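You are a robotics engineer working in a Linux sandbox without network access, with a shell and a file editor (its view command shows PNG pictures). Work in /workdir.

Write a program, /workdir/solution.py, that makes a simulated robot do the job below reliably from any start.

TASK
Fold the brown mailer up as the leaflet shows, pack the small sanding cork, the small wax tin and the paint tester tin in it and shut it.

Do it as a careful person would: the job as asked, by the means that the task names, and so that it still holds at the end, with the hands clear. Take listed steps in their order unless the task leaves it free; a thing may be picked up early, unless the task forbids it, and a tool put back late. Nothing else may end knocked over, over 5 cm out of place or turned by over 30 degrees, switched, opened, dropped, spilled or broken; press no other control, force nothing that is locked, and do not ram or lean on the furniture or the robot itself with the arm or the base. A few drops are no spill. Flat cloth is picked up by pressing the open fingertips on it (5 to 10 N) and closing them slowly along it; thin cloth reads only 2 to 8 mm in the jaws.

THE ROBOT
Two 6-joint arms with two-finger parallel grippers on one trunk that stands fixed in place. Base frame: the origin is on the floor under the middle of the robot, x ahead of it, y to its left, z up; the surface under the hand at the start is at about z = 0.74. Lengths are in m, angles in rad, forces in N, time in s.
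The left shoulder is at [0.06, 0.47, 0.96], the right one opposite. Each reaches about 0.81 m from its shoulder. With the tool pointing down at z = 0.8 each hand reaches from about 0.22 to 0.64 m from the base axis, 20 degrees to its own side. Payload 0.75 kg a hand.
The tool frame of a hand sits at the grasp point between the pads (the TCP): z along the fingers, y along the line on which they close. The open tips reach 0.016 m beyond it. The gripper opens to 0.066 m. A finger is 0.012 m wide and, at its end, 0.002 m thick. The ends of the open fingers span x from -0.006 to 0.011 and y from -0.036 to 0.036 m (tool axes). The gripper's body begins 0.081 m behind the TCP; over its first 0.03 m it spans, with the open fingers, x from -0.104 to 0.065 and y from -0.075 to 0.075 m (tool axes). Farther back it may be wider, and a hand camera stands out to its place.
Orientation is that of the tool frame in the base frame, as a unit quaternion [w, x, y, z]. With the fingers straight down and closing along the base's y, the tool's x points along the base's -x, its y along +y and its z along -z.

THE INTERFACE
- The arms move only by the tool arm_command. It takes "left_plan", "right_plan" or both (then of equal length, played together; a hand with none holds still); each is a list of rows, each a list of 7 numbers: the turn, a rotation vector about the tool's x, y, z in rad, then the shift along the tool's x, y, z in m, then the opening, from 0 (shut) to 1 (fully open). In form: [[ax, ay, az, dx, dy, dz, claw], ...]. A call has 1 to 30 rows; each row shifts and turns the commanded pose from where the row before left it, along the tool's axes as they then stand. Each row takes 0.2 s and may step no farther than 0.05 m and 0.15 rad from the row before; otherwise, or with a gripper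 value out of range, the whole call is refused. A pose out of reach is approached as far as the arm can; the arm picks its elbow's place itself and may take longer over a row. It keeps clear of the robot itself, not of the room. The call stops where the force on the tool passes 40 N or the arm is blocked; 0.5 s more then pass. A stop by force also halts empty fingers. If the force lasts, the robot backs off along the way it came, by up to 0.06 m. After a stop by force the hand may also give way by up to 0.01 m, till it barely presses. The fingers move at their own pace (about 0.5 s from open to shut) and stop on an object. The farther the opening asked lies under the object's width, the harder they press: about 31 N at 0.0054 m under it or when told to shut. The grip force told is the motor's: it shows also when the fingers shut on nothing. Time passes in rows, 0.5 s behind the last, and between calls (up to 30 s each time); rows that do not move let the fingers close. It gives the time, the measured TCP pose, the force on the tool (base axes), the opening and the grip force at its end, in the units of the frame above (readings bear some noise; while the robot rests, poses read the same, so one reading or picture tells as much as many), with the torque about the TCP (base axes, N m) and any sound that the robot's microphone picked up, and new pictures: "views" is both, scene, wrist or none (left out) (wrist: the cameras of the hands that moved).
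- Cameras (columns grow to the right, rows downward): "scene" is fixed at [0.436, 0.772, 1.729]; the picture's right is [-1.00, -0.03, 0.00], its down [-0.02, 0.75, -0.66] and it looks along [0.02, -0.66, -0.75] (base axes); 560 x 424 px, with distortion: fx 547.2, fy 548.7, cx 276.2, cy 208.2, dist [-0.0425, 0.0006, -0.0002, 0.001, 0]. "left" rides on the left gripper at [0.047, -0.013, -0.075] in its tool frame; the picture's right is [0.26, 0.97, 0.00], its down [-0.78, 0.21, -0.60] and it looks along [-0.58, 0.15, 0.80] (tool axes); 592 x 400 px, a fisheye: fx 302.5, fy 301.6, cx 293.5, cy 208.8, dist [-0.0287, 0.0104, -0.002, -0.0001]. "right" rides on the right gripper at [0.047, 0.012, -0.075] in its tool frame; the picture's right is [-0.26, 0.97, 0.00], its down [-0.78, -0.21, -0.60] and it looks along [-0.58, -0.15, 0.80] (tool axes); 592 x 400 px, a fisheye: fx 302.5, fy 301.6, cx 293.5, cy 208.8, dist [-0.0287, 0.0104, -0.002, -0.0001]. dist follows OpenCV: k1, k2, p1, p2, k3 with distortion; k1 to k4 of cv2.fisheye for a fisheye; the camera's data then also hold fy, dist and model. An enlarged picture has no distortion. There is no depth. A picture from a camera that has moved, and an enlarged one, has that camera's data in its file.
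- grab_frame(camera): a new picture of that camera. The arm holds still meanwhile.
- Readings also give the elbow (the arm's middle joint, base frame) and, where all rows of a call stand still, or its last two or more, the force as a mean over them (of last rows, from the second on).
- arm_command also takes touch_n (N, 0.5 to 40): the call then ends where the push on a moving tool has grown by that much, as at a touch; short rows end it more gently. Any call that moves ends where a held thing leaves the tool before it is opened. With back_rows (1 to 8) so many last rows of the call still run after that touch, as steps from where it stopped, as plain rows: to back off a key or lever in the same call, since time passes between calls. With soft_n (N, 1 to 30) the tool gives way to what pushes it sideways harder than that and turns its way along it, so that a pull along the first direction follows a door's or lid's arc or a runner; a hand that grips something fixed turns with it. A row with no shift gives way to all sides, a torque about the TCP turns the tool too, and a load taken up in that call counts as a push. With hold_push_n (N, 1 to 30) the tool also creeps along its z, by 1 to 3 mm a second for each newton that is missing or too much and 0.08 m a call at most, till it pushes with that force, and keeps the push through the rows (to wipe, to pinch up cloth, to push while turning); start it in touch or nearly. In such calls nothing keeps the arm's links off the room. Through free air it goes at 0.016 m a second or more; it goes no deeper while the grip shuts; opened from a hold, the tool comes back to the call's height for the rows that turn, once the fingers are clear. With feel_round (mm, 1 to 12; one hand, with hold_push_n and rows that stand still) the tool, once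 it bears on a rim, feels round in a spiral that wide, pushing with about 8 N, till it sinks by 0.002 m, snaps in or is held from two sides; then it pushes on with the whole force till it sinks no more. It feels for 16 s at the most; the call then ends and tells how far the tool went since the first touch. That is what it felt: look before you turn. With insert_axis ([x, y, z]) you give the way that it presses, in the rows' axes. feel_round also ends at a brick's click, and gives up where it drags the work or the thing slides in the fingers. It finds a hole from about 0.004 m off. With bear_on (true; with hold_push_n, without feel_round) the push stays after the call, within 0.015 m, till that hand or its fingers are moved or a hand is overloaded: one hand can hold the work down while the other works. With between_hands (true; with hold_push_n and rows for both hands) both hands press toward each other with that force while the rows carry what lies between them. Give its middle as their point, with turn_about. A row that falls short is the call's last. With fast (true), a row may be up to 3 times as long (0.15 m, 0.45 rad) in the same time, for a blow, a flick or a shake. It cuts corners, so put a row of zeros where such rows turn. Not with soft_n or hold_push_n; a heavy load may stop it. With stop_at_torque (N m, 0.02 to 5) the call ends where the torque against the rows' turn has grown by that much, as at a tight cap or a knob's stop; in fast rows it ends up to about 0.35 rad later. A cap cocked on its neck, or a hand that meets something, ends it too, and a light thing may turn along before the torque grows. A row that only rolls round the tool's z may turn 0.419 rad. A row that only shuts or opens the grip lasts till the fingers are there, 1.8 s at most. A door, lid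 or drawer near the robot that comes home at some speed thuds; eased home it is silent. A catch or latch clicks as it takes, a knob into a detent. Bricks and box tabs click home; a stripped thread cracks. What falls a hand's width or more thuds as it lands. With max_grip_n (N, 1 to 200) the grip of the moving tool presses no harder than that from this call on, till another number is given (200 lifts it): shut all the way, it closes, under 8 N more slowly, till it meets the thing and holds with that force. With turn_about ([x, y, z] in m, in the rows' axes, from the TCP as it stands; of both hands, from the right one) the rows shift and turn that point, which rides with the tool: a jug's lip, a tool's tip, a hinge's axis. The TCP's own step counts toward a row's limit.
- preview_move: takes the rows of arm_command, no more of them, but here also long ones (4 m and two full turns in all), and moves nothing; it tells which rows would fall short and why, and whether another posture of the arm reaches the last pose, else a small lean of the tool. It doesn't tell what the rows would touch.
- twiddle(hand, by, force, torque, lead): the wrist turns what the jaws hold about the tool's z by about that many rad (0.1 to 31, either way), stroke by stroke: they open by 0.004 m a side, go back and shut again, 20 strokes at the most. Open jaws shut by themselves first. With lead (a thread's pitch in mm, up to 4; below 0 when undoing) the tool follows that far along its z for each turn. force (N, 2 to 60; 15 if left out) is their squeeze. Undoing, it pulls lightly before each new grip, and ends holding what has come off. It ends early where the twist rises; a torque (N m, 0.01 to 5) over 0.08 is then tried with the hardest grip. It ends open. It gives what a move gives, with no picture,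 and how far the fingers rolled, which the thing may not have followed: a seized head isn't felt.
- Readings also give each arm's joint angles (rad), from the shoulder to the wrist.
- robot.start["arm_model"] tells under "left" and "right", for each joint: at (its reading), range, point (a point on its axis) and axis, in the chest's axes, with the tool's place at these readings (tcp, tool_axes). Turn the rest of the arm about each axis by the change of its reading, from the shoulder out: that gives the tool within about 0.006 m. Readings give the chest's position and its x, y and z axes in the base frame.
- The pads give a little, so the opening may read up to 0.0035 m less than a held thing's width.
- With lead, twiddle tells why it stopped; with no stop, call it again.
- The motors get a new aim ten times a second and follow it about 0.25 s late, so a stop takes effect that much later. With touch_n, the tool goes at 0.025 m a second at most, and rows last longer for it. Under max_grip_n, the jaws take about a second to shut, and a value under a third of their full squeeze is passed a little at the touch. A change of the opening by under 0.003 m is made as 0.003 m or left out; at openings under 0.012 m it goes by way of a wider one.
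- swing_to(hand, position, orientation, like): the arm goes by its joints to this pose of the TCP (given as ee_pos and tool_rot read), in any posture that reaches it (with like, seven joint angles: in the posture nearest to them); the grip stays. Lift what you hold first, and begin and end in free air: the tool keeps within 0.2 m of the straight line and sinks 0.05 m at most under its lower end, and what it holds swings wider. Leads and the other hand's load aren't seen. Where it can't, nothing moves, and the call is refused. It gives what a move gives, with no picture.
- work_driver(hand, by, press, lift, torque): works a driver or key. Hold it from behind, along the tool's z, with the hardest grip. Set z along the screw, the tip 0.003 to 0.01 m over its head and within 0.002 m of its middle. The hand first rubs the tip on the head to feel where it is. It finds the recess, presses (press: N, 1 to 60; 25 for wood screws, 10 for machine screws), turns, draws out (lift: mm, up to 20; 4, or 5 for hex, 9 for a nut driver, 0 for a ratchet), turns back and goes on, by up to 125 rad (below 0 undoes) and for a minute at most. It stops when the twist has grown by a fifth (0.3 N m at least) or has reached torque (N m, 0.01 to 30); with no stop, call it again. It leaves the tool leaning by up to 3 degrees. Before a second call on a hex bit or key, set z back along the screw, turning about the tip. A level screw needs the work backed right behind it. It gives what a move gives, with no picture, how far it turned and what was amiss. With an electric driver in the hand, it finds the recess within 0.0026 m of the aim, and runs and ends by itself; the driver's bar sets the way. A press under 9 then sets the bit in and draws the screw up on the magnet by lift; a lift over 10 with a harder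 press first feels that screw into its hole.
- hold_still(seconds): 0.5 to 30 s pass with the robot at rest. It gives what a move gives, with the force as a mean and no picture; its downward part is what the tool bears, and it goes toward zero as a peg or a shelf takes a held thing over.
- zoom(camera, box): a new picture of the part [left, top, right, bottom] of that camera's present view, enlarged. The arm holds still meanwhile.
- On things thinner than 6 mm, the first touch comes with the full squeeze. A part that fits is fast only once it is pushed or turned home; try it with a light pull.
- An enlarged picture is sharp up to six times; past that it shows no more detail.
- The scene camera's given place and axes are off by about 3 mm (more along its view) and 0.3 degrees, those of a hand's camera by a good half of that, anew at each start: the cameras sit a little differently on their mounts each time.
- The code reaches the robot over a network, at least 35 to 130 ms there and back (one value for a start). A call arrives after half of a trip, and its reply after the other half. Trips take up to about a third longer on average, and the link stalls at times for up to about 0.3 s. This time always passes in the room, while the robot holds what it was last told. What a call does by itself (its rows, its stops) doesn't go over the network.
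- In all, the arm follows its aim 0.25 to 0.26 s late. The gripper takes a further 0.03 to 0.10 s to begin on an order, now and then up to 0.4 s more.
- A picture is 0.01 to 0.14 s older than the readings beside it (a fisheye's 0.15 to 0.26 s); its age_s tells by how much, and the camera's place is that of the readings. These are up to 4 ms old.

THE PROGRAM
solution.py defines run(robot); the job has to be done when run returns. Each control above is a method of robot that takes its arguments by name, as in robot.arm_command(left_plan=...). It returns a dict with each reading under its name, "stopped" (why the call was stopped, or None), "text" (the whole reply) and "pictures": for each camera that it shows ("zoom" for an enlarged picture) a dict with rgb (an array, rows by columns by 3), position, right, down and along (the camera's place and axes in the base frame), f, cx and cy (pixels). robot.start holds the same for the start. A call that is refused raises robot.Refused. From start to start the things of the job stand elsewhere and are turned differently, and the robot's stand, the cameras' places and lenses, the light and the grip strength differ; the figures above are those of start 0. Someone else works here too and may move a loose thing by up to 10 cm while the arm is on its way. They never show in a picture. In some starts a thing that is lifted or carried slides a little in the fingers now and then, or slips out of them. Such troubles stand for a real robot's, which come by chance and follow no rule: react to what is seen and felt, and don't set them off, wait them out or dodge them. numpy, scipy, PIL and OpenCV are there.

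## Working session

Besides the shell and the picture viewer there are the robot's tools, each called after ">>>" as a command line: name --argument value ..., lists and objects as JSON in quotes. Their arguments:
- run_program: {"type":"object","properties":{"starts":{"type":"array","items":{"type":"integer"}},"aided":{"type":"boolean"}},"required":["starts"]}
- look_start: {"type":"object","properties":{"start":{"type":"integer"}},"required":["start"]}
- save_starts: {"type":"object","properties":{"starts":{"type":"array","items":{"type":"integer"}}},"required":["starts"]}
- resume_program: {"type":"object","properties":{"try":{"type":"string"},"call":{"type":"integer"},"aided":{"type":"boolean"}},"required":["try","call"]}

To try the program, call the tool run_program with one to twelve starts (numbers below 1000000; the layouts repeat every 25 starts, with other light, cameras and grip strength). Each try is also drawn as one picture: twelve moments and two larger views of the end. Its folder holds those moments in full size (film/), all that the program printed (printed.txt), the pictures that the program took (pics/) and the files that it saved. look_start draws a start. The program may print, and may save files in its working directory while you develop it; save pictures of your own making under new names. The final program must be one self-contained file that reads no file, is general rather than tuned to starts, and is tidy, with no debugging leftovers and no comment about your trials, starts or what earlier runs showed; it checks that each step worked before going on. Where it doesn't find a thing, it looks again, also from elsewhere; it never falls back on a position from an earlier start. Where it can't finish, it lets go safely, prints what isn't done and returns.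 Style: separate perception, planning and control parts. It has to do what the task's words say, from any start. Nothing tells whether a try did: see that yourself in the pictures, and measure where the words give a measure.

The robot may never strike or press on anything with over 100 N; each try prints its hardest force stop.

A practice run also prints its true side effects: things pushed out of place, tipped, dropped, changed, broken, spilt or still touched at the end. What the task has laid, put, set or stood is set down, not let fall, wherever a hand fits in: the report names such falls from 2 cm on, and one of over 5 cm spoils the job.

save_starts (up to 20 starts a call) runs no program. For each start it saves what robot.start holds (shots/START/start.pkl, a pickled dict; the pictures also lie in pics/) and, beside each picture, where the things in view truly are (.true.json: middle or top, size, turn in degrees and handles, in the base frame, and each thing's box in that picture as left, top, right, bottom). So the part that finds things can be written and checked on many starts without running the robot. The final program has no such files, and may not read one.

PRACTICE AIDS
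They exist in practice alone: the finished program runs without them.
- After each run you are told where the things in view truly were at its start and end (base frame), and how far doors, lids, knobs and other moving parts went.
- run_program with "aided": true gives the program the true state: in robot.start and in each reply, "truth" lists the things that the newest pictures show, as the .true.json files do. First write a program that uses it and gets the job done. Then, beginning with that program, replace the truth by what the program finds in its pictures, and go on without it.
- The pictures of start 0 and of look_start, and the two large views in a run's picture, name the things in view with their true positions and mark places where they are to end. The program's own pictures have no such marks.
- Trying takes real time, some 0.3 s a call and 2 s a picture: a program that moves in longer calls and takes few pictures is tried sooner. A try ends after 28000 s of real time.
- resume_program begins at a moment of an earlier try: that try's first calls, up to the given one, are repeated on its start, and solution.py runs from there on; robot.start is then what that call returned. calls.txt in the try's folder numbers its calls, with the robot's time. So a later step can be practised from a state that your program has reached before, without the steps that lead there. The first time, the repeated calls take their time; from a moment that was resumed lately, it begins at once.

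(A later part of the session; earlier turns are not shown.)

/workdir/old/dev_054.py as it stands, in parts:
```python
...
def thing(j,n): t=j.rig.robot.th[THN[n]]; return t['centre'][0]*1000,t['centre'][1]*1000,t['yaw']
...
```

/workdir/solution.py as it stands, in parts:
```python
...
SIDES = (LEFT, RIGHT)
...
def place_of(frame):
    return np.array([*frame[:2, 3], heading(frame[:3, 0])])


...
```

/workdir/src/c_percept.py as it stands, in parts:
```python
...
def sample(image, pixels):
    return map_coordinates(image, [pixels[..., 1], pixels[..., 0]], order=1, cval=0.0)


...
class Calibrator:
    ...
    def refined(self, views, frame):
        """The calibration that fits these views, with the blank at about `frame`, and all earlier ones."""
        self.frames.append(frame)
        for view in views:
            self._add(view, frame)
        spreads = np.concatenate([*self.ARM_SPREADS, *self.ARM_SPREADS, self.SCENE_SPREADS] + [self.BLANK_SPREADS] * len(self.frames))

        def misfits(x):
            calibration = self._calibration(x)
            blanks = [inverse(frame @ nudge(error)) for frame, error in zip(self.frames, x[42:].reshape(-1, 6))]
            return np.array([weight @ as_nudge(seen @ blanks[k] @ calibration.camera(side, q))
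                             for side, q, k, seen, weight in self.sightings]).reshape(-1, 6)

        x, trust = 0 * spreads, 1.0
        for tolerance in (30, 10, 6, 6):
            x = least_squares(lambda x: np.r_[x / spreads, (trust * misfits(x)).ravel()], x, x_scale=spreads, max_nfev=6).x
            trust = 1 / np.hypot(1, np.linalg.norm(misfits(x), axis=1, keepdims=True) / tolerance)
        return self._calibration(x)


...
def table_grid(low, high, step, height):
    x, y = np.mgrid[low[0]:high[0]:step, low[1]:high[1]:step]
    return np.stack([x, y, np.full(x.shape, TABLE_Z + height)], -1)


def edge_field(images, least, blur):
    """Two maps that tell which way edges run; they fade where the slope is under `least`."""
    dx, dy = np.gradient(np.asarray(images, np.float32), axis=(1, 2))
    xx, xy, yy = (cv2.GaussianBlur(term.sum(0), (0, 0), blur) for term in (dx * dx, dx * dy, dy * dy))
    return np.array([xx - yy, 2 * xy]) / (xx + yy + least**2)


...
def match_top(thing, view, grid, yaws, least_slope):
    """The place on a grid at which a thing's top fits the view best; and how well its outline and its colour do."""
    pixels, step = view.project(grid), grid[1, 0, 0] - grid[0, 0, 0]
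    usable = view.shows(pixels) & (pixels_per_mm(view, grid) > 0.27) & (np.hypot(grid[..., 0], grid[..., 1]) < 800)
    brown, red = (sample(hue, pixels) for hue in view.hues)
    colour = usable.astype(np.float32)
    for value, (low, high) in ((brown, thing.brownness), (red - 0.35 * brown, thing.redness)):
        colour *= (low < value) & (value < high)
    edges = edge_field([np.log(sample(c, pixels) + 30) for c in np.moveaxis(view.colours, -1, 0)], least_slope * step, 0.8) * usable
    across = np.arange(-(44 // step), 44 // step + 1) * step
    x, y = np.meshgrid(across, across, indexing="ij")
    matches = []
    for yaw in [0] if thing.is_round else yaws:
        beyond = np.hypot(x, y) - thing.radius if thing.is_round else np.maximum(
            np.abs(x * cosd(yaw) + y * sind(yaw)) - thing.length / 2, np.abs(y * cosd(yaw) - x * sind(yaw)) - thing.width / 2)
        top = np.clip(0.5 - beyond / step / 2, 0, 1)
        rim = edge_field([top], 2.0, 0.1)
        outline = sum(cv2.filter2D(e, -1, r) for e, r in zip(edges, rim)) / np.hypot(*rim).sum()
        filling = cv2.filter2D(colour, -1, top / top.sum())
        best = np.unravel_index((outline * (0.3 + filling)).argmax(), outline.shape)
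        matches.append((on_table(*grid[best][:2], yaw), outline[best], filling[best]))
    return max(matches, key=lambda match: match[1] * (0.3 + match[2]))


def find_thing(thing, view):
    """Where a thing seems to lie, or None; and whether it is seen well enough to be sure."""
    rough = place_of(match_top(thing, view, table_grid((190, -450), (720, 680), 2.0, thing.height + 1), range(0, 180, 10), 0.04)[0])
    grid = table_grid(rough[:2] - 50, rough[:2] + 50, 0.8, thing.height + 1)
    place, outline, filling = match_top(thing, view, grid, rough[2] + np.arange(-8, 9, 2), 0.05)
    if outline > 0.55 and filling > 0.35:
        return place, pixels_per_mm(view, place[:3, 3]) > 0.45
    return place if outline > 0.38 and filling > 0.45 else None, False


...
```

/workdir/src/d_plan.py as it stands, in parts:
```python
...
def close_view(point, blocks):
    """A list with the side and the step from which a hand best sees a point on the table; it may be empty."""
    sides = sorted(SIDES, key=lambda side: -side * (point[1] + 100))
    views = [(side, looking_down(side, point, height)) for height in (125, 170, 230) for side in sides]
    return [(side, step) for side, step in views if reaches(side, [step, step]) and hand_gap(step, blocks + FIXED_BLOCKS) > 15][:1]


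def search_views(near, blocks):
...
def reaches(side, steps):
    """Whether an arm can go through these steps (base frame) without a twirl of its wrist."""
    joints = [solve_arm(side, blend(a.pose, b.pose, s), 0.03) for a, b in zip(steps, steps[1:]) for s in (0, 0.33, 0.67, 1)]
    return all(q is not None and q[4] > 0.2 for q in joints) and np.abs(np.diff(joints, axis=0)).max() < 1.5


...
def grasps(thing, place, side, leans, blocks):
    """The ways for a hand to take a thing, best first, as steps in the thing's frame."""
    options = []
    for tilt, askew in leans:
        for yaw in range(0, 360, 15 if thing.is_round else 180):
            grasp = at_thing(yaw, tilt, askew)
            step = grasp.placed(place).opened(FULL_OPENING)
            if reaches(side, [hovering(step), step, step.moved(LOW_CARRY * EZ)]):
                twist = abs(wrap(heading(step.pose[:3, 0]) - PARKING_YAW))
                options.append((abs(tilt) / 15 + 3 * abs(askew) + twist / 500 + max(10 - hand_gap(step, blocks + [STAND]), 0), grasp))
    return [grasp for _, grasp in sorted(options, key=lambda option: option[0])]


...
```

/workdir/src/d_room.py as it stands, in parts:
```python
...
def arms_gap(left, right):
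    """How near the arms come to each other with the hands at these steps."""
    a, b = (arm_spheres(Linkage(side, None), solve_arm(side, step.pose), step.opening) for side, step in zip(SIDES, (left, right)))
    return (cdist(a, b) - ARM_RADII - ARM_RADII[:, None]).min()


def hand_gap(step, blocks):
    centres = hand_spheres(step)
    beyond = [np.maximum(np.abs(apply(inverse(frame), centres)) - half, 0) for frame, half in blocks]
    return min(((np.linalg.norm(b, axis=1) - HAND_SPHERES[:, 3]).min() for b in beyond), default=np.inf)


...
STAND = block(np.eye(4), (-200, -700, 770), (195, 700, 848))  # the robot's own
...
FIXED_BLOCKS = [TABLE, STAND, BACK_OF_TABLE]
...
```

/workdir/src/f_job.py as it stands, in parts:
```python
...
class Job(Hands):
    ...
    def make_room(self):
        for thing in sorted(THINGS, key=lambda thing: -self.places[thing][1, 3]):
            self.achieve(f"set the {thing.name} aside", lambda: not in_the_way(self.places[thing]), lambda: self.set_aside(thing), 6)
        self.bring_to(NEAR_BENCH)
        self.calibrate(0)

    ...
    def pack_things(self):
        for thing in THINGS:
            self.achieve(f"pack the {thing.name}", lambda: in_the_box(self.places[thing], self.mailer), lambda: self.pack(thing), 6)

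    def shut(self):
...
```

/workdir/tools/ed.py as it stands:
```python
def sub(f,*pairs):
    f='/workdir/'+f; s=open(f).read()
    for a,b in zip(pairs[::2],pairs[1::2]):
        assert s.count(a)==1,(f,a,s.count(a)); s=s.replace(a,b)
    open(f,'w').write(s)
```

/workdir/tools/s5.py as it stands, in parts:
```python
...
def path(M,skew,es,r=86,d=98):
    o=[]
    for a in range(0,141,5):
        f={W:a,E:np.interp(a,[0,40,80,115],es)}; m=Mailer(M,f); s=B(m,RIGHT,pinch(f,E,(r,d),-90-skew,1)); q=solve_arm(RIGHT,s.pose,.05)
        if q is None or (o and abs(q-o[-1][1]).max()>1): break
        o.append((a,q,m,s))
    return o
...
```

```bash
cd /workdir && python3 - <<'E'
import sys; sys.path.insert(0,'tools')
from ed import sub
sub('src/c_percept.py','''np.concatenate([*self.ARM_SPREADS, *self.ARM_SPREADS, self.SCENE_SPREADS] + [self.BLANK_SPREADS] * len(self.frames))''','''np.concatenate([*self.ARM_SPREADS] * 2 + [self.SCENE_SPREADS] + [self.BLANK_SPREADS] * len(self.frames))''',
'''    edges = edge_field([np.log(sample(c, pixels) + 30) for c in np.moveaxis(view.colours, -1, 0)], least_slope * step, 0.8) * usable
''','''    channels = [np.log(sample(channel, pixels) + 30) for channel in np.moveaxis(view.colours, -1, 0)]
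    edges = edge_field(channels, least_slope * step, 0.8) * usable
''','''    rough = place_of(match_top(thing, view, table_grid((190, -450), (720, 680), 2.0, thing.height + 1), range(0, 180, 10), 0.04)[0])
''','''    grid = table_grid((190, -450), (720, 680), 2.0, thing.height + 1)
    rough = place_of(match_top(thing, view, grid, range(0, 180, 10), 0.04)[0])
''')
sub('src/d_plan.py','''    return [(side, step) for side, step in views if reaches(side, [step, step]) and hand_gap(step, blocks + FIXED_BLOCKS) > 15][:1]
''','''    return [(side, step) for side, step in views
            if reaches(side, [step, step]) and hand_gap(step, blocks + FIXED_BLOCKS) > 15][:1]
''','''                options.append((abs(tilt) / 15 + 3 * abs(askew) + twist / 500 + max(10 - hand_gap(step, blocks + [STAND]), 0), grasp))
''','''                crowding = max(10 - hand_gap(step, blocks + [STAND]), 0)
                options.append((abs(tilt) / 15 + 3 * abs(askew) + twist / 500 + crowding, grasp))
''')
sub('src/d_room.py','''step.opening) for side, step in zip(SIDES, (left, right)))''','''step.opening)
            for side, step in zip(SIDES, (left, right)))''')
sub('src/f_job.py','''aside", lambda: not in_the_way''','''aside",
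                         lambda: not in_the_way''','''{thing.name}", lambda: in_the_box''','''{thing.name}",
                         lambda: in_the_box''')
E
timeout 500 python3 tools/dry.py full 11 | tail -2 | cut -c1-120; rm -rf old/src_071; cp -r src old/src_071; cat src/*.py > solution.py; python3 -c "import solution"; wc solution.py
```

```text
 2200 12046 98916 solution.py
Traceback (most recent call last):
  File "/workdir/tools/dry.py", line 53, in <module>
    if n!='full': dry(int(n),'full' in sys.argv)
                  ~~~^^^^^^^^^^^^^^^^^^^^^^^^^^^
  File "/workdir/tools/dry.py", line 46, in dry
    try: j.run()
         ^^^^^
AttributeError: 'Job' object has no attribute 'run'
```

>>> run_program --starts '[200,201,202,203,204,205,206,207,208,209,210,211]'

```text
start 200: the program ran to its end; ended at 1288 s after 725 calls; force stops 0; side effects: none; picture: runs/071_start200/film.png
truly, at the start (base frame, m): brown mailer middle [0.345, -0.193, 0.741], turned -85.0 degrees; small sanding cork middle [0.631, 0.061, 0.749], turned 108.0 degrees; brown mailer inside top [0.349, -0.193, 0.743], turned -85.0 degrees; small wax tin middle [0.469, 0.051, 0.75], turned -54.0 degrees; paint tester tin middle [0.619, 0.216, 0.753], turned -112.0 degrees; brown mailer back wall middle [0.428, -0.186, 0.741], turned to -0.0 degrees (shut 90.0, open 0.0); brown mailer left back ear middle [0.417, -0.078, 0.741], turned to 0.0 degrees (shut 90.0, open 0.0); brown mailer left outer wall middle [0.335, -0.076, 0.741], turned to -0.0 degrees (shut 90.0, open 0.0); brown mailer front wall middle [0.263, -0.201, 0.741], turned to -0.0 degrees (shut 90.0, open 0.0); brown mailer lid middle [0.509, -0.179, 0.741], turned to -0.0 degrees (shut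 90.0, open 0.0); brown mailer right back ear middle [0.436, -0.295, 0.741], turned to 0.0 degrees (shut 90.0, open 0.0); brown mailer left wall top middle [0.333, -0.044, 0.741], turned to 0.0 degrees (shut 90.0, open 0.0); brown mailer right outer wall middle [0.356, -0.311, 0.741], turned to -0.0 degrees (shut 90.0, open 0.0); brown mailer left front ear middle [0.255, -0.092, 0.741], turned to -0.0 degrees (shut 90.0, open 0.0); brown mailer left lid wing middle [0.501, -0.081, 0.741], turned to 0.0 degrees (shut 90.0, open 0.0); brown mailer left inner wall middle [0.33, -0.013, 0.741], turned to 0.0 degrees (shut 90.0, open 0.0)
truly, at the end (base frame, m): brown mailer middle [0.429, 0.03, 0.741], turned -93.0 degrees; brown mailer left wall top middle [0.434, 0.116, 0.8], turned to 86.9 degrees (shut 90.0, open 0.0); brown mailer left outer wall middle [0.434, 0.119, 0.771], turned to 89.5 degrees (shut 90.0, open 0.0); brown mailer left lid wing middle [0.434, 0.106, 0.776], turned to 93.5 degrees (shut 90.0, open 0.0); brown mailer left inner wall middle [0.433, 0.112, 0.771], turned to 92.4 degrees (shut 90.0, open 0.0); brown mailer right wall top middle [0.425, -0.055, 0.799], turned to 90.6 degrees (shut 90.0, open 0.0); brown mailer right outer wall middle [0.424, -0.058, 0.771], turned to 89.5 degrees (shut 90.0, open 0.0); brown mailer lid middle [0.43, 0.03, 0.797], turned to 91.5 degrees (shut 90.0, open 0.0); brown mailer right inner wall middle [0.425, -0.051, 0.771], turned to 88.7 degrees (shut 90.0, open 0.0); brown mailer right lid wing middle [0.426, -0.045, 0.776], turned to 93.4 degrees (shut 90.0, open 0.0); brown mailer front wall middle [0.375, 0.033, 0.77], turned to 89.4 degrees (shut 90.0, open 0.0); brown mailer tuck flap middle [0.378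, 0.033, 0.769], turned to 88.1 degrees (shut 90.0, open 0.0); brown mailer back wall middle [0.483, 0.028, 0.771], turned to 91.0 degrees (shut 90.0, open 0.0); gilt ornament middle [0.605, 0.405, 0.746], turned 0.0 degrees; white china knob middle [0.572, 0.489, 0.752], turned -90.0 degrees; white china knob middle [0.63, 0.489, 0.752], turned -90.0 degrees
truly, parts that move: brown mailer back wall turns from 90 (shut) to 0 (open) degrees: -0 at the start, -0 to 141.2 on the way, 91 at the end; brown mailer left back ear turns from 90 (shut) to 0 (open) degrees: 0 at the start, -1.4 to 172 on the way, 89.5 at the end; brown mailer left outer wall turns from 90 (shut) to 0 (open) degrees: -0 at the start, -0.1 to 90.6 on the way, 89.5 at the end; brown mailer front wall turns from 90 (shut) to 0 (open) degrees: -0 at the start, -0 to 140.7 on the way, 89.4 at the end; brown mailer lid turns from 90 (shut) to 0 (open) degrees: -0 at the start, -1.5 to 91.5 on the way, 91.5 at the end; brown mailer right back ear turns from 90 (shut) to 0 (open) degrees: 0 at the start, -16.8 to 169.9 on the way, 89.7 at the end; brown mailer left wall top turns from 90 (shut) to 0 (open) degrees: 0 at the start, -0.1 to 94.6 on the way, 86.9 at the end; brown mailer right outer wall turns from 90 (shut) to 0 (open) degrees: -0 at the start, -0.2 to 90.5 on the way, 89.5 at the end
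The mailer is folded, packed and shut.

start 201: the program ran to its end; ended at 1171 s after 679 calls; force stops 0; side effects: none; picture: runs/071_start201/film.png
truly, at the start (base frame, m): brown mailer middle [0.375, -0.088, 0.742], turned -144.0 degrees; small sanding cork middle [0.295, 0.214, 0.749], turned 107.0 degrees; brown mailer inside top [0.377, -0.091, 0.743], turned -144.0 degrees; small wax tin middle [0.44, 0.224, 0.75], turned -126.0 degrees; paint tester tin middle [0.59, 0.232, 0.753], turned -109.0 degrees; brown mailer front wall middle [0.327, -0.021, 0.742], turned to -0.0 degrees (shut 90.0, open 0.0); brown mailer right front ear middle [0.239, -0.086, 0.742], turned to -0.0 degrees (shut 90.0, open 0.0); brown mailer left front ear middle [0.415, 0.042, 0.742], turned to -0.0 degrees (shut 90.0, open 0.0); brown mailer right outer wall middle [0.28, -0.157, 0.742], turned to -0.0 degrees (shut 90.0, open 0.0); brown mailer left outer wall middle [0.47, -0.019, 0.742], turned to -0.0 degrees (shut 90.0, open 0.0); brown mailer back wall middle [0.424, -0.156, 0.742], turned to -0.1 degrees (shut 90.0, open 0.0); brown mailer right wall top middle [0.253, -0.176, 0.742], turned to -0.0 degrees (shut 90.0, open 0.0); brown mailer left wall top middle [0.497, -0.001, 0.742], turned to -0.0 degrees (shut 90.0, open 0.0); brown mailer right back ear middle [0.335, -0.218, 0.742], turned to -0.0 degrees (shut 90.0, open 0.0); brown mailer left back ear middle [0.511, -0.091, 0.742], turned to -0.0 degrees (shut 90.0, open 0.0); brown mailer right inner wall middle [0.228, -0.194, 0.742], turned to -0.0 degrees (shut 90.0, open 0.0)
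truly, at the end (base frame, m): brown mailer middle [0.419, 0.035, 0.741], turned -90.0 degrees; small sanding cork middle [0.425, -0.01, 0.752], turned 94.0 degrees; brown mailer inside top [0.423, 0.035, 0.743], turned -90.0 degrees; small wax tin middle [0.404, 0.08, 0.753], turned -178.0 degrees; paint tester tin middle [0.443, 0.043, 0.756], turned -174.0 degrees; brown mailer right wall top middle [0.419, -0.05, 0.8], turned to 86.9 degrees (shut 90.0, open 0.0); brown mailer right lid wing middle [0.454, -0.04, 0.853], turned to 94.8 degrees (shut 90.0, open 0.0); brown mailer right outer wall middle [0.419, -0.053, 0.771], turned to 89.5 degrees (shut 90.0, open 0.0); brown mailer right inner wall middle [0.419, -0.046, 0.771], turned to 92.4 degrees (shut 90.0, open 0.0); brown mailer lid middle [0.475, 0.035, 0.852], turned to -1.3 degrees (shut 90.0, open 0.0); brown mailer left lid wing middle [0.474, 0.133, 0.853], turned to 0.1 degrees (shut 90.0, open 0.0); brown mailer back wall middle [0.473, 0.035, 0.771], turned to 89.6 degrees (shut 90.0, open 0.0); brown mailer front wall middle [0.365, 0.035, 0.77], turned to 89.6 degrees (shut 90.0, open 0.0); brown mailer tuck flap middle [0.477, 0.035, 0.93], turned to 0.0 degrees (shut 90.0, open 0.0); brown mailer left wall top middle [0.419, 0.12, 0.8], turned to 85.1 degrees (shut 90.0, open 0.0); brown mailer left inner wall middle [0.419, 0.116, 0.772], turned to 94.2 degrees (shut 90.0, open 0.0)
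truly, parts that move: brown mailer front wall turns from 90 (shut) to 0 (open) degrees: -0 at the start, -0 to 140.4 on the way, 89.6 at the end; brown mailer right front ear turns from 90 (shut) to 0 (open) degrees: -0 at the start, -16.2 to 169.2 on the way, 89.5 at the end; brown mailer left front ear turns from 90 (shut) to 0 (open) degrees: -0 at the start, -12.5 to 169.5 on the way, 89.5 at the end; brown mailer right outer wall turns from 90 (shut) to 0 (open) degrees: -0 at the start, -0.1 to 90.5 on the way, 89.5 at the end; brown mailer left outer wall turns from 90 (shut) to 0 (open) degrees: -0 at the start, -0.2 to 91.2 on the way, 89.5 at the end; brown mailer back wall turns from 90 (shut) to 0 (open) degrees: -0.1 at the start, -0.1 to 140.5 on the way, 89.6 at the end; brown mailer right wall top turns from 90 (shut) to 0 (open) degrees: -0 at the start, -0 to 99.1 on the way, 86.9 at the end; brown mailer left wall top turns from 90 (shut) to 0 (open) degrees: -0 at the start, -0.1 to 93.6 on the way, 85.1 at the end
Giving up: could not make out the mailer. Still to do: shut the lid.

start 202: the program ran to its end; ended at 1260 s after 723 calls; force stops 0; side effects: none; picture: runs/071_start202/film.png
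truly, at the start (base frame, m): brown mailer middle [0.301, -0.124, 0.741], turned -65.0 degrees; small sanding cork middle [0.542, 0.229, 0.749], turned 46.0 degrees; brown mailer inside top [0.304, -0.122, 0.743], turned -65.0 degrees; small wax tin middle [0.304, 0.236, 0.75], turned -99.0 degrees; paint tester tin middle [0.487, 0.126, 0.753], turned 10.0 degrees; brown mailer left lid wing middle [0.409, 0.034, 0.741], turned to 0.0 degrees (shut 90.0, open 0.0); brown mailer left back ear middle [0.329, 0.009, 0.741], turned to 0.0 degrees (shut 90.0, open 0.0); brown mailer left outer wall middle [0.251, -0.017, 0.741], turned to -0.0 degrees (shut 90.0, open 0.0); brown mailer left wall top middle [0.238, 0.012, 0.741], turned to 0.0 degrees (shut 90.0, open 0.0); brown mailer left front ear middle [0.181, -0.06, 0.741], turned to -0.0 degrees (shut 90.0, open 0.0); brown mailer left inner wall middle [0.224, 0.041, 0.741], turned to 0.0 degrees (shut 90.0, open 0.0); brown mailer back wall middle [0.376, -0.089, 0.741], turned to -0.0 degrees (shut 90.0, open 0.0); brown mailer front wall middle [0.226, -0.159, 0.741], turned to 0.0 degrees (shut 90.0, open 0.0); brown mailer lid middle [0.45, -0.055, 0.741], turned to -0.0 degrees (shut 90.0, open 0.0); brown mailer right outer wall middle [0.35, -0.231, 0.741], turned to -0.0 degrees (shut 90.0, open 0.0); brown mailer tuck flap middle [0.52, -0.022, 0.741], turned to -0.0 degrees (shut 90.0, open 0.0)
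truly, at the end (base frame, m): brown mailer middle [0.423, 0.03, 0.741], turned -95.0 degrees; brown mailer left wall top middle [0.43, 0.115, 0.799], turned to 92.0 degrees (shut 90.0, open 0.0); brown mailer left outer wall middle [0.431, 0.119, 0.771], turned to 89.5 degrees (shut 90.0, open 0.0); brown mailer left lid wing middle [0.43, 0.106, 0.776], turned to 92.2 degrees (shut 90.0, open 0.0); brown mailer left inner wall middle [0.43, 0.111, 0.771], turned to 87.3 degrees (shut 90.0, open 0.0); brown mailer right wall top middle [0.417, -0.055, 0.8], turned to 83.9 degrees (shut 90.0, open 0.0); brown mailer right outer wall middle [0.416, -0.058, 0.771], turned to 89.5 degrees (shut 90.0, open 0.0); brown mailer lid middle [0.424, 0.03, 0.797], turned to 91.4 degrees (shut 90.0, open 0.0); brown mailer right inner wall middle [0.417, -0.051, 0.772], turned to 95.4 degrees (shut 90.0, open 0.0); brown mailer right lid wing middle [0.418, -0.045, 0.776], turned to 93.5 degrees (shut 90.0, open 0.0); brown mailer front wall middle [0.369, 0.035, 0.77], turned to 89.3 degrees (shut 90.0, open 0.0); brown mailer tuck flap middle [0.372, 0.034, 0.769], turned to 88.1 degrees (shut 90.0, open 0.0); brown mailer back wall middle [0.477, 0.026, 0.771], turned to 91.0 degrees (shut 90.0, open 0.0); gilt ornament middle [0.505, 0.505, 0.746], turned 0.0 degrees; white china knob middle [0.472, 0.589, 0.752], turned -90.0 degrees; leaflet middle [0.784, 0.023, 0.873], turned -84.0 degrees
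truly, parts that move: brown mailer left lid wing turns from 90 (shut) to 0 (open) degrees: 0 at the start, -0.1 to 170.1 on the way, 92.2 at the end; brown mailer left back ear turns from 90 (shut) to 0 (open) degrees: 0 at the start, -1.6 to 168.8 on the way, 89.5 at the end; brown mailer left outer wall turns from 90 (shut) to 0 (open) degrees: -0 at the start, -0.2 to 90.6 on the way, 89.5 at the end; brown mailer left wall top turns from 90 (shut) to 0 (open) degrees: 0 at the start, 0 to 95.6 on the way, 92 at the end; brown mailer left front ear turns from 90 (shut) to 0 (open) degrees: -0 at the start, -13.1 to 169.1 on the way, 89.5 at the end; brown mailer left inner wall turns from 90 (shut) to 0 (open) degrees: 0 at the start, 0 to 106.2 on the way, 87.3 at the end; brown mailer back wall turns from 90 (shut) to 0 (open) degrees: -0 at the start, -0 to 141.6 on the way, 91 at the end; brown mailer front wall turns from 90 (shut) to 0 (open) degrees: 0 at the start, 0 to 140.7 on the way, 89.3 at the end
While trying to fold the right back ear: the right hand was held up.
The mailer is folded, packed and shut.

start 203: the program ran to its end; ended at 1240 s after 727 calls; force stops 0; side effects: none; picture: runs/071_start203/film.png
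truly, at the start (base frame, m): brown mailer middle [0.398, -0.101, 0.741], turned -116.0 degrees; small sanding cork middle [0.458, 0.174, 0.749], turned -173.0 degrees; brown mailer inside top [0.401, -0.103, 0.743], turned -116.0 degrees; small wax tin middle [0.284, 0.09, 0.75], turned -121.0 degrees; paint tester tin middle [0.576, 0.023, 0.753], turned -50.0 degrees; brown mailer front wall middle [0.323, -0.065, 0.741], turned to 0.0 degrees (shut 90.0, open 0.0); brown mailer right front ear middle [0.277, -0.164, 0.741], turned to -0.0 degrees (shut 90.0, open 0.0); brown mailer right outer wall middle [0.347, -0.207, 0.741], turned to -0.0 degrees (shut 90.0, open 0.0); brown mailer right wall top middle [0.333, -0.236, 0.741], turned to 0.0 degrees (shut 90.0, open 0.0); brown mailer left front ear middle [0.371, 0.032, 0.741], turned to -0.0 degrees (shut 90.0, open 0.0); brown mailer back wall middle [0.473, -0.137, 0.741], turned to -0.0 degrees (shut 90.0, open 0.0); brown mailer right inner wall middle [0.319, -0.265, 0.741], turned to 0.0 degrees (shut 90.0, open 0.0); brown mailer right back ear middle [0.424, -0.234, 0.741], turned to 0.0 degrees (shut 90.0, open 0.0); brown mailer left inner wall middle [0.476, 0.062, 0.741], turned to 0.0 degrees (shut 90.0, open 0.0); brown mailer left wall top middle [0.463, 0.034, 0.741], turned to 0.0 degrees (shut 90.0, open 0.0); brown mailer left outer wall middle [0.449, 0.005, 0.741], turned to -0.0 degrees (shut 90.0, open 0.0)
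truly, at the end (base frame, m): brown mailer middle [0.42, 0.043, 0.741], turned -92.0 degrees; brown mailer left wall top middle [0.423, 0.128, 0.8], turned to 88.5 degrees (shut 90.0, open 0.0); brown mailer left front ear middle [0.392, 0.129, 0.769], turned to 89.5 degrees (shut 90.0, open 0.0); brown mailer right wall top middle [0.418, -0.042, 0.8], turned to 83.8 degrees (shut 90.0, open 0.0); brown mailer left lid wing middle [0.424, 0.118, 0.776], turned to 94.7 degrees (shut 90.0, open 0.0); brown mailer left inner wall middle [0.423, 0.124, 0.771], turned to 90.8 degrees (shut 90.0, open 0.0); brown mailer left outer wall middle [0.423, 0.131, 0.771], turned to 89.5 degrees (shut 90.0, open 0.0); brown mailer front wall middle [0.366, 0.045, 0.77], turned to 89.3 degrees (shut 90.0, open 0.0); brown mailer lid middle [0.421, 0.043, 0.797], turned to 91.4 degrees (shut 90.0, open 0.0); brown mailer tuck flap middle [0.369, 0.044, 0.769], turned to 88.1 degrees (shut 90.0, open 0.0); brown mailer right outer wall middle [0.418, -0.046, 0.771], turned to 89.6 degrees (shut 90.0, open 0.0); brown mailer right lid wing middle [0.419, -0.033, 0.776], turned to 93.7 degrees (shut 90.0, open 0.0); brown mailer right inner wall middle [0.418, -0.038, 0.772], turned to 95.4 degrees (shut 90.0, open 0.0); brown mailer back wall middle [0.474, 0.041, 0.771], turned to 91.0 degrees (shut 90.0, open 0.0); gilt ornament middle [0.555, 0.455, 0.746], turned 0.0 degrees
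truly, parts that move: brown mailer front wall turns from 90 (shut) to 0 (open) degrees: 0 at the start, 0 to 140.1 on the way, 89.3 at the end; brown mailer right front ear turns from 90 (shut) to 0 (open) degrees: -0 at the start, -17 to 172 on the way, 89.8 at the end; brown mailer right outer wall turns from 90 (shut) to 0 (open) degrees: -0 at the start, -0.2 to 90.5 on the way, 89.6 at the end; brown mailer right wall top turns from 90 (shut) to 0 (open) degrees: 0 at the start, 0 to 99.6 on the way, 83.8 at the end; brown mailer left front ear turns from 90 (shut) to 0 (open) degrees: -0 at the start, -11.8 to 168.9 on the way, 89.5 at the end; brown mailer back wall turns from 90 (shut) to 0 (open) degrees: -0 at the start, -0 to 141 on the way, 91 at the end; brown mailer right inner wall turns from 90 (shut) to 0 (open) degrees: 0 at the start, 0 to 99.4 on the way, 95.4 at the end; brown mailer right back ear turns from 90 (shut) to 0 (open) degrees: 0 at the start, -16.2 to 170.1 on the way, 89.9 at the end
The mailer is folded, packed and shut.

start 204: the program ran to its end; ended at 1302 s after 761 calls; force stops 0; side effects: none; picture: runs/071_start204/film.png
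truly, at the start (base frame, m): brown mailer middle [0.493, -0.242, 0.741], turned -123.0 degrees; small sanding cork middle [0.36, -0.024, 0.749], turned 121.0 degrees; brown mailer inside top [0.496, -0.244, 0.743], turned -123.0 degrees; small wax tin middle [0.326, 0.1, 0.75], turned 162.0 degrees; paint tester tin middle [0.533, 0.013, 0.753], turned -138.0 degrees; brown mailer right wall top middle [0.412, -0.368, 0.741], turned to 0.0 degrees (shut 90.0, open 0.0); brown mailer right outer wall middle [0.429, -0.341, 0.741], turned to -0.0 degrees (shut 90.0, open 0.0); brown mailer right inner wall middle [0.395, -0.395, 0.741], turned to 0.0 degrees (shut 90.0, open 0.0); brown mailer right back ear middle [0.503, -0.377, 0.741], turned to 0.0 degrees (shut 90.0, open 0.0); brown mailer right front ear middle [0.365, -0.289, 0.741], turned to -0.0 degrees (shut 90.0, open 0.0); brown mailer right lid wing middle [0.579, -0.414, 0.741], turned to 0.0 degrees (shut 90.0, open 0.0); brown mailer back wall middle [0.563, -0.287, 0.741], turned to -0.0 degrees (shut 90.0, open 0.0); brown mailer front wall middle [0.423, -0.197, 0.741], turned to 0.0 degrees (shut 90.0, open 0.0); brown mailer lid middle [0.631, -0.331, 0.741], turned to -0.0 degrees (shut 90.0, open 0.0); brown mailer left front ear middle [0.483, -0.106, 0.741], turned to -0.0 degrees (shut 90.0, open 0.0); brown mailer left back ear middle [0.62, -0.195, 0.741], turned to 0.0 degrees (shut 90.0, open 0.0)
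truly, at the end (base frame, m): brown mailer middle [0.426, 0.031, 0.741], turned -92.0 degrees; brown mailer left wall top middle [0.43, 0.117, 0.8], turned to 83.3 degrees (shut 90.0, open 0.0); brown mailer left front ear middle [0.399, 0.118, 0.769], turned to 89.5 degrees (shut 90.0, open 0.0); brown mailer right wall top middle [0.423, -0.054, 0.8], turned to 87.1 degrees (shut 90.0, open 0.0); brown mailer left lid wing middle [0.43, 0.107, 0.776], turned to 94.1 degrees (shut 90.0, open 0.0); brown mailer left inner wall middle [0.43, 0.113, 0.772], turned to 95.9 degrees (shut 90.0, open 0.0); brown mailer left outer wall middle [0.43, 0.12, 0.771], turned to 89.6 degrees (shut 90.0, open 0.0); brown mailer front wall middle [0.372, 0.034, 0.77], turned to 89.4 degrees (shut 90.0, open 0.0); brown mailer lid middle [0.427, 0.031, 0.797], turned to 91.5 degrees (shut 90.0, open 0.0); brown mailer tuck flap middle [0.375, 0.033, 0.769], turned to 88.0 degrees (shut 90.0, open 0.0); brown mailer right outer wall middle [0.423, -0.057, 0.771], turned to 89.5 degrees (shut 90.0, open 0.0); brown mailer right lid wing middle [0.424, -0.044, 0.776], turned to 93.8 degrees (shut 90.0, open 0.0); brown mailer right inner wall middle [0.423, -0.05, 0.771], turned to 92.2 degrees (shut 90.0, open 0.0); brown mailer back wall middle [0.48, 0.029, 0.771], turned to 91.0 degrees (shut 90.0, open 0.0); gilt ornament middle [0.605, 0.355, 0.746], turned 0.0 degrees; white china knob middle [0.572, 0.439, 0.752], turned -90.0 degrees
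truly, parts that move: brown mailer right wall top turns from 90 (shut) to 0 (open) degrees: 0 at the start, -0.1 to 99.2 on the way, 87.1 at the end; brown mailer right outer wall turns from 90 (shut) to 0 (open) degrees: -0 at the start, -0.4 to 90.5 on the way, 89.5 at the end; brown mailer right inner wall turns from 90 (shut) to 0 (open) degrees: 0 at the start, 0 to 108.9 on the way, 92.2 at the end; brown mailer right back ear turns from 90 (shut) to 0 (open) degrees: 0 at the start, -15.9 to 172 on the way, 89.5 at the end; brown mailer right front ear turns from 90 (shut) to 0 (open) degrees: -0 at the start, -16.8 to 172 on the way, 89.5 at the end; brown mailer right lid wing turns from 90 (shut) to 0 (open) degrees: 0 at the start, -1 to 172 on the way, 93.8 at the end; brown mailer back wall turns from 90 (shut) to 0 (open) degrees: -0 at the start, -0.1 to 141.4 on the way, 91 at the end; brown mailer front wall turns from 90 (shut) to 0 (open) degrees: 0 at the start, 0 to 140.4 on the way, 89.4 at the end
While trying to set the sanding cork aside: the jaws missed the sanding cork.
The mailer is folded, packed and shut.

start 205: the program ran to its end; ended at 1221 s after 713 calls; force stops 0; side effects: none; picture: runs/071_start205/film.png
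truly, at the start (base frame, m): brown mailer middle [0.327, -0.082, 0.741], turned -101.0 degrees; small sanding cork middle [0.454, 0.026, 0.752], turned -174.0 degrees; brown mailer inside top [0.331, -0.083, 0.743], turned -101.0 degrees; small wax tin middle [0.504, 0.224, 0.75], turned 89.0 degrees; paint tester tin middle [0.364, 0.197, 0.753], turned 173.0 degrees; brown mailer left inner wall middle [0.361, 0.096, 0.741], turned to 0.0 degrees (shut 90.0, open 0.0); brown mailer left wall top middle [0.355, 0.065, 0.741], turned to -0.0 degrees (shut 90.0, open 0.0); brown mailer left outer wall middle [0.349, 0.033, 0.741], turned to -0.0 degrees (shut 90.0, open 0.0); brown mailer left front ear middle [0.267, 0.04, 0.741], turned to -0.0 degrees (shut 90.0, open 0.0); brown mailer left back ear middle [0.427, 0.01, 0.741], turned to -0.0 degrees (shut 90.0, open 0.0); brown mailer front wall middle [0.246, -0.067, 0.741], turned to 0.0 degrees (shut 90.0, open 0.0); brown mailer right front ear middle [0.227, -0.174, 0.741], turned to -0.0 degrees (shut 90.0, open 0.0); brown mailer right outer wall middle [0.306, -0.198, 0.741], turned to -0.0 degrees (shut 90.0, open 0.0); brown mailer right wall top middle [0.3, -0.229, 0.741], turned to 0.0 degrees (shut 90.0, open 0.0); brown mailer left lid wing middle [0.508, -0.016, 0.741], turned to -0.0 degrees (shut 90.0, open 0.0); brown mailer back wall middle [0.409, -0.097, 0.741], turned to -0.0 degrees (shut 90.0, open 0.0)
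truly, at the end (base frame, m): brown mailer left wall top middle [0.426, 0.114, 0.8], turned to 83.2 degrees (shut 90.0, open 0.0); brown mailer left outer wall middle [0.426, 0.118, 0.771], turned to 89.6 degrees (shut 90.0, open 0.0); brown mailer left lid wing middle [0.426, 0.104, 0.776], turned to 94.5 degrees (shut 90.0, open 0.0); brown mailer left inner wall middle [0.426, 0.11, 0.772], turned to 96.0 degrees (shut 90.0, open 0.0); brown mailer right wall top middle [0.416, -0.056, 0.799], turned to 91.2 degrees (shut 90.0, open 0.0); brown mailer right outer wall middle [0.416, -0.059, 0.771], turned to 89.5 degrees (shut 90.0, open 0.0); brown mailer right inner wall middle [0.416, -0.052, 0.771], turned to 88.1 degrees (shut 90.0, open 0.0); brown mailer right lid wing middle [0.417, -0.047, 0.776], turned to 92.1 degrees (shut 90.0, open 0.0); brown mailer lid middle [0.422, 0.029, 0.797], turned to 91.5 degrees (shut 90.0, open 0.0); brown mailer front wall middle [0.367, 0.033, 0.77], turned to 89.4 degrees (shut 90.0, open 0.0); brown mailer tuck flap middle [0.37, 0.032, 0.769], turned to 88.1 degrees (shut 90.0, open 0.0); brown mailer back wall middle [0.474, 0.026, 0.771], turned to 91.0 degrees (shut 90.0, open 0.0); gilt ornament middle [0.555, 0.405, 0.746], turned 0.0 degrees; white china knob middle [0.522, 0.489, 0.752], turned -90.0 degrees; white china knob middle [0.58, 0.489, 0.752], turned -90.0 degrees; short divider middle [0.645, 0.515, 0.781], turned -90.0 degrees
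truly, parts that move: brown mailer left inner wall turns from 90 (shut) to 0 (open) degrees: 0 at the start, 0 to 108.6 on the way, 96 at the end; brown mailer left wall top turns from 90 (shut) to 0 (open) degrees: -0 at the start, -0 to 92.4 on the way, 83.2 at the end; brown mailer left outer wall turns from 90 (shut) to 0 (open) degrees: -0 at the start, -0.4 to 90.6 on the way, 89.6 at the end; brown mailer left front ear turns from 90 (shut) to 0 (open) degrees: -0 at the start, -12.3 to 169.7 on the way, 89.5 at the end; brown mailer left back ear turns from 90 (shut) to 0 (open) degrees: -0 at the start, -1.7 to 168.9 on the way, 89.5 at the end; brown mailer front wall turns from 90 (shut) to 0 (open) degrees: 0 at the start, 0 to 140.3 on the way, 89.4 at the end; brown mailer right front ear turns from 90 (shut) to 0 (open) degrees: -0 at the start, -16.8 to 169 on the way, 89.5 at the end; brown mailer right outer wall turns from 90 (shut) to 0 (open) degrees: -0 at the start, -0.4 to 90.5 on the way, 89.5 at the end
The mailer is folded, packed and shut.

start 206: the program ran to its end; ended at 1206 s after 705 calls; force stops 0; side effects: none; picture: runs/071_start206/film.png
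truly, at the start (base frame, m): brown mailer middle [0.355, -0.141, 0.742], turned -100.0 degrees; small sanding cork middle [0.571, 0.206, 0.749], turned 54.0 degrees; brown mailer inside top [0.359, -0.141, 0.743], turned -100.0 degrees; small wax tin middle [0.295, 0.119, 0.75], turned 48.0 degrees; paint tester tin middle [0.406, 0.202, 0.753], turned 51.0 degrees; brown mailer front wall middle [0.274, -0.126, 0.742], turned to -0.0 degrees (shut 90.0, open 0.0); brown mailer left outer wall middle [0.376, -0.025, 0.742], turned to -0.0 degrees (shut 90.0, open 0.0); brown mailer left front ear middle [0.294, -0.019, 0.742], turned to -0.0 degrees (shut 90.0, open 0.0); brown mailer back wall middle [0.437, -0.156, 0.742], turned to -0.0 degrees (shut 90.0, open 0.0); brown mailer left wall top middle [0.382, 0.007, 0.742], turned to -0.0 degrees (shut 90.0, open 0.0); brown mailer left back ear middle [0.455, -0.048, 0.742], turned to -0.0 degrees (shut 90.0, open 0.0); brown mailer left inner wall middle [0.388, 0.038, 0.742], turned to -0.0 degrees (shut 90.0, open 0.0); brown mailer right outer wall middle [0.334, -0.256, 0.742], turned to -0.0 degrees (shut 90.0, open 0.0); brown mailer right front ear middle [0.255, -0.233, 0.742], turned to -0.0 degrees (shut 90.0, open 0.0); brown mailer right back ear middle [0.416, -0.262, 0.742], turned to -0.0 degrees (shut 90.0, open 0.0); brown mailer right wall top middle [0.328, -0.288, 0.742], turned to -0.0 degrees (shut 90.0, open 0.0)
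truly, at the end (base frame, m): brown mailer middle [0.423, 0.029, 0.741], turned -94.0 degrees; brown mailer left wall top middle [0.428, 0.114, 0.8], turned to 84.6 degrees (shut 90.0, open 0.0); brown mailer left outer wall middle [0.429, 0.117, 0.771], turned to 89.5 degrees (shut 90.0, open 0.0); brown mailer left lid wing middle [0.429, 0.105, 0.776], turned to 91.2 degrees (shut 90.0, open 0.0); brown mailer left inner wall middle [0.428, 0.11, 0.772], turned to 94.6 degrees (shut 90.0, open 0.0); brown mailer right wall top middle [0.417, -0.056, 0.8], turned to 86.8 degrees (shut 90.0, open 0.0); brown mailer right outer wall middle [0.417, -0.059, 0.771], turned to 89.5 degrees (shut 90.0, open 0.0); brown mailer right inner wall middle [0.417, -0.052, 0.771], turned to 92.5 degrees (shut 90.0, open 0.0); brown mailer lid middle [0.423, 0.029, 0.797], turned to 91.4 degrees (shut 90.0, open 0.0); brown mailer right lid wing middle [0.419, -0.047, 0.776], turned to 92.1 degrees (shut 90.0, open 0.0); brown mailer front wall middle [0.369, 0.032, 0.77], turned to 89.3 degrees (shut 90.0, open 0.0); brown mailer tuck flap middle [0.372, 0.032, 0.769], turned to 88.1 degrees (shut 90.0, open 0.0); brown mailer back wall middle [0.476, 0.025, 0.771], turned to 91.1 degrees (shut 90.0, open 0.0); gilt ornament middle [0.555, 0.455, 0.746], turned 0.0 degrees; leaflet middle [0.749, -0.155, 0.873], turned -101.0 degrees; white china knob middle [0.522, 0.539, 0.752], turned -90.0 degrees
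truly, parts that move: brown mailer front wall turns from 90 (shut) to 0 (open) degrees: -0 at the start, -0 to 140.1 on the way, 89.3 at the end; brown mailer left outer wall turns from 90 (shut) to 0 (open) degrees: -0 at the start, -0.1 to 90.6 on the way, 89.5 at the end; brown mailer left front ear turns from 90 (shut) to 0 (open) degrees: -0 at the start, -11.9 to 172 on the way, 89.5 at the end; brown mailer back wall turns from 90 (shut) to 0 (open) degrees: -0 at the start, -0 to 140 on the way, 91.1 at the end; brown mailer left wall top turns from 90 (shut) to 0 (open) degrees: -0 at the start, -0 to 92.7 on the way, 84.6 at the end; brown mailer left back ear turns from 90 (shut) to 0 (open) degrees: -0 at the start, -1.4 to 168.4 on the way, 89.5 at the end; brown mailer left inner wall turns from 90 (shut) to 0 (open) degrees: -0 at the start, -0.1 to 102.9 on the way, 94.6 at the end; brown mailer right outer wall turns from 90 (shut) to 0 (open) degrees: -0 at the start, -0.3 to 90.5 on the way, 89.5 at the end
The mailer is folded, packed and shut.

start 207: the program ran to its end; ended at 1213 s after 703 calls; force stops 0; side effects: none; picture: runs/071_start207/film.png
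truly, at the start (base frame, m): brown mailer middle [0.406, -0.163, 0.741], turned -101.0 degrees; small sanding cork middle [0.456, 0.106, 0.749], turned -136.0 degrees; brown mailer inside top [0.409, -0.164, 0.743], turned -101.0 degrees; small wax tin middle [0.328, 0.172, 0.75], turned 156.0 degrees; paint tester tin middle [0.34, 0.067, 0.753], turned 9.0 degrees; brown mailer left inner wall middle [0.44, 0.015, 0.741], turned to 0.0 degrees (shut 90.0, open 0.0); brown mailer front wall middle [0.324, -0.148, 0.741], turned to 0.0 degrees (shut 90.0, open 0.0); brown mailer left wall top middle [0.434, -0.016, 0.741], turned to 0.0 degrees (shut 90.0, open 0.0); brown mailer left front ear middle [0.346, -0.041, 0.741], turned to -0.0 degrees (shut 90.0, open 0.0); brown mailer left outer wall middle [0.428, -0.048, 0.741], turned to -0.0 degrees (shut 90.0, open 0.0); brown mailer right front ear middle [0.305, -0.255, 0.741], turned to -0.0 degrees (shut 90.0, open 0.0); brown mailer right outer wall middle [0.383, -0.279, 0.741], turned to -0.0 degrees (shut 90.0, open 0.0); brown mailer back wall middle [0.487, -0.179, 0.741], turned to -0.0 degrees (shut 90.0, open 0.0); gilt ornament middle [0.505, 0.405, 0.746], turned 0.0 degrees; brown mailer right wall top middle [0.377, -0.311, 0.741], turned to 0.0 degrees (shut 90.0, open 0.0); brown mailer left back ear middle [0.506, -0.072, 0.741], turned to 0.0 degrees (shut 90.0, open 0.0)
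truly, at the end (base frame, m): brown mailer left wall top middle [0.436, 0.11, 0.8], turned to 85.3 degrees (shut 90.0, open 0.0); brown mailer left outer wall middle [0.436, 0.114, 0.771], turned to 89.5 degrees (shut 90.0, open 0.0); brown mailer left lid wing middle [0.436, 0.1, 0.776], turned to 94.1 degrees (shut 90.0, open 0.0); brown mailer left inner wall middle [0.435, 0.106, 0.772], turned to 94.0 degrees (shut 90.0, open 0.0); brown mailer right wall top middle [0.42, -0.06, 0.8], turned to 88.7 degrees (shut 90.0, open 0.0); brown mailer right outer wall middle [0.42, -0.063, 0.771], turned to 89.5 degrees (shut 90.0, open 0.0); brown mailer right inner wall middle [0.42, -0.056, 0.771], turned to 90.6 degrees (shut 90.0, open 0.0); brown mailer right lid wing middle [0.422, -0.05, 0.776], turned to 93.4 degrees (shut 90.0, open 0.0); brown mailer lid middle [0.428, 0.025, 0.797], turned to 91.5 degrees (shut 90.0, open 0.0); brown mailer front wall middle [0.374, 0.03, 0.77], turned to 89.4 degrees (shut 90.0, open 0.0); brown mailer tuck flap middle [0.377, 0.03, 0.769], turned to 88.1 degrees (shut 90.0, open 0.0); brown mailer back wall middle [0.481, 0.021, 0.771], turned to 91.0 degrees (shut 90.0, open 0.0); gilt ornament middle [0.506, 0.405, 0.746], turned 0.0 degrees; white china knob middle [0.472, 0.489, 0.752], turned -90.0 degrees; white china knob middle [0.53, 0.489, 0.752], turned -90.0 degrees; short divider middle [0.595, 0.515, 0.781], turned -90.0 degrees
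truly, parts that move: brown mailer left inner wall turns from 90 (shut) to 0 (open) degrees: 0 at the start, 0 to 101.4 on the way, 94 at the end; brown mailer front wall turns from 90 (shut) to 0 (open) degrees: 0 at the start, 0 to 140.5 on the way, 89.4 at the end; brown mailer left wall top turns from 90 (shut) to 0 (open) degrees: 0 at the start, 0 to 96.8 on the way, 85.3 at the end; brown mailer left front ear turns from 90 (shut) to 0 (open) degrees: -0 at the start, -12.8 to 168.6 on the way, 89.5 at the end; brown mailer left outer wall turns from 90 (shut) to 0 (open) degrees: -0 at the start, -0.6 to 90.6 on the way, 89.5 at the end; brown mailer right front ear turns from 90 (shut) to 0 (open) degrees: -0 at the start, -17.1 to 169.2 on the way, 89.5 at the end; brown mailer right outer wall turns from 90 (shut) to 0 (open) degrees: -0 at the start, -0.6 to 90.5 on the way, 89.5 at the end; brown mailer back wall turns from 90 (shut) to 0 (open) degrees: -0 at the start, -0 to 141.2 on the way, 91 at the end
The mailer is folded, packed and shut.

start 208: the program ran to its end; ended at 1229 s after 720 calls; force stops 0; side effects: none; picture: runs/071_start208/film.png
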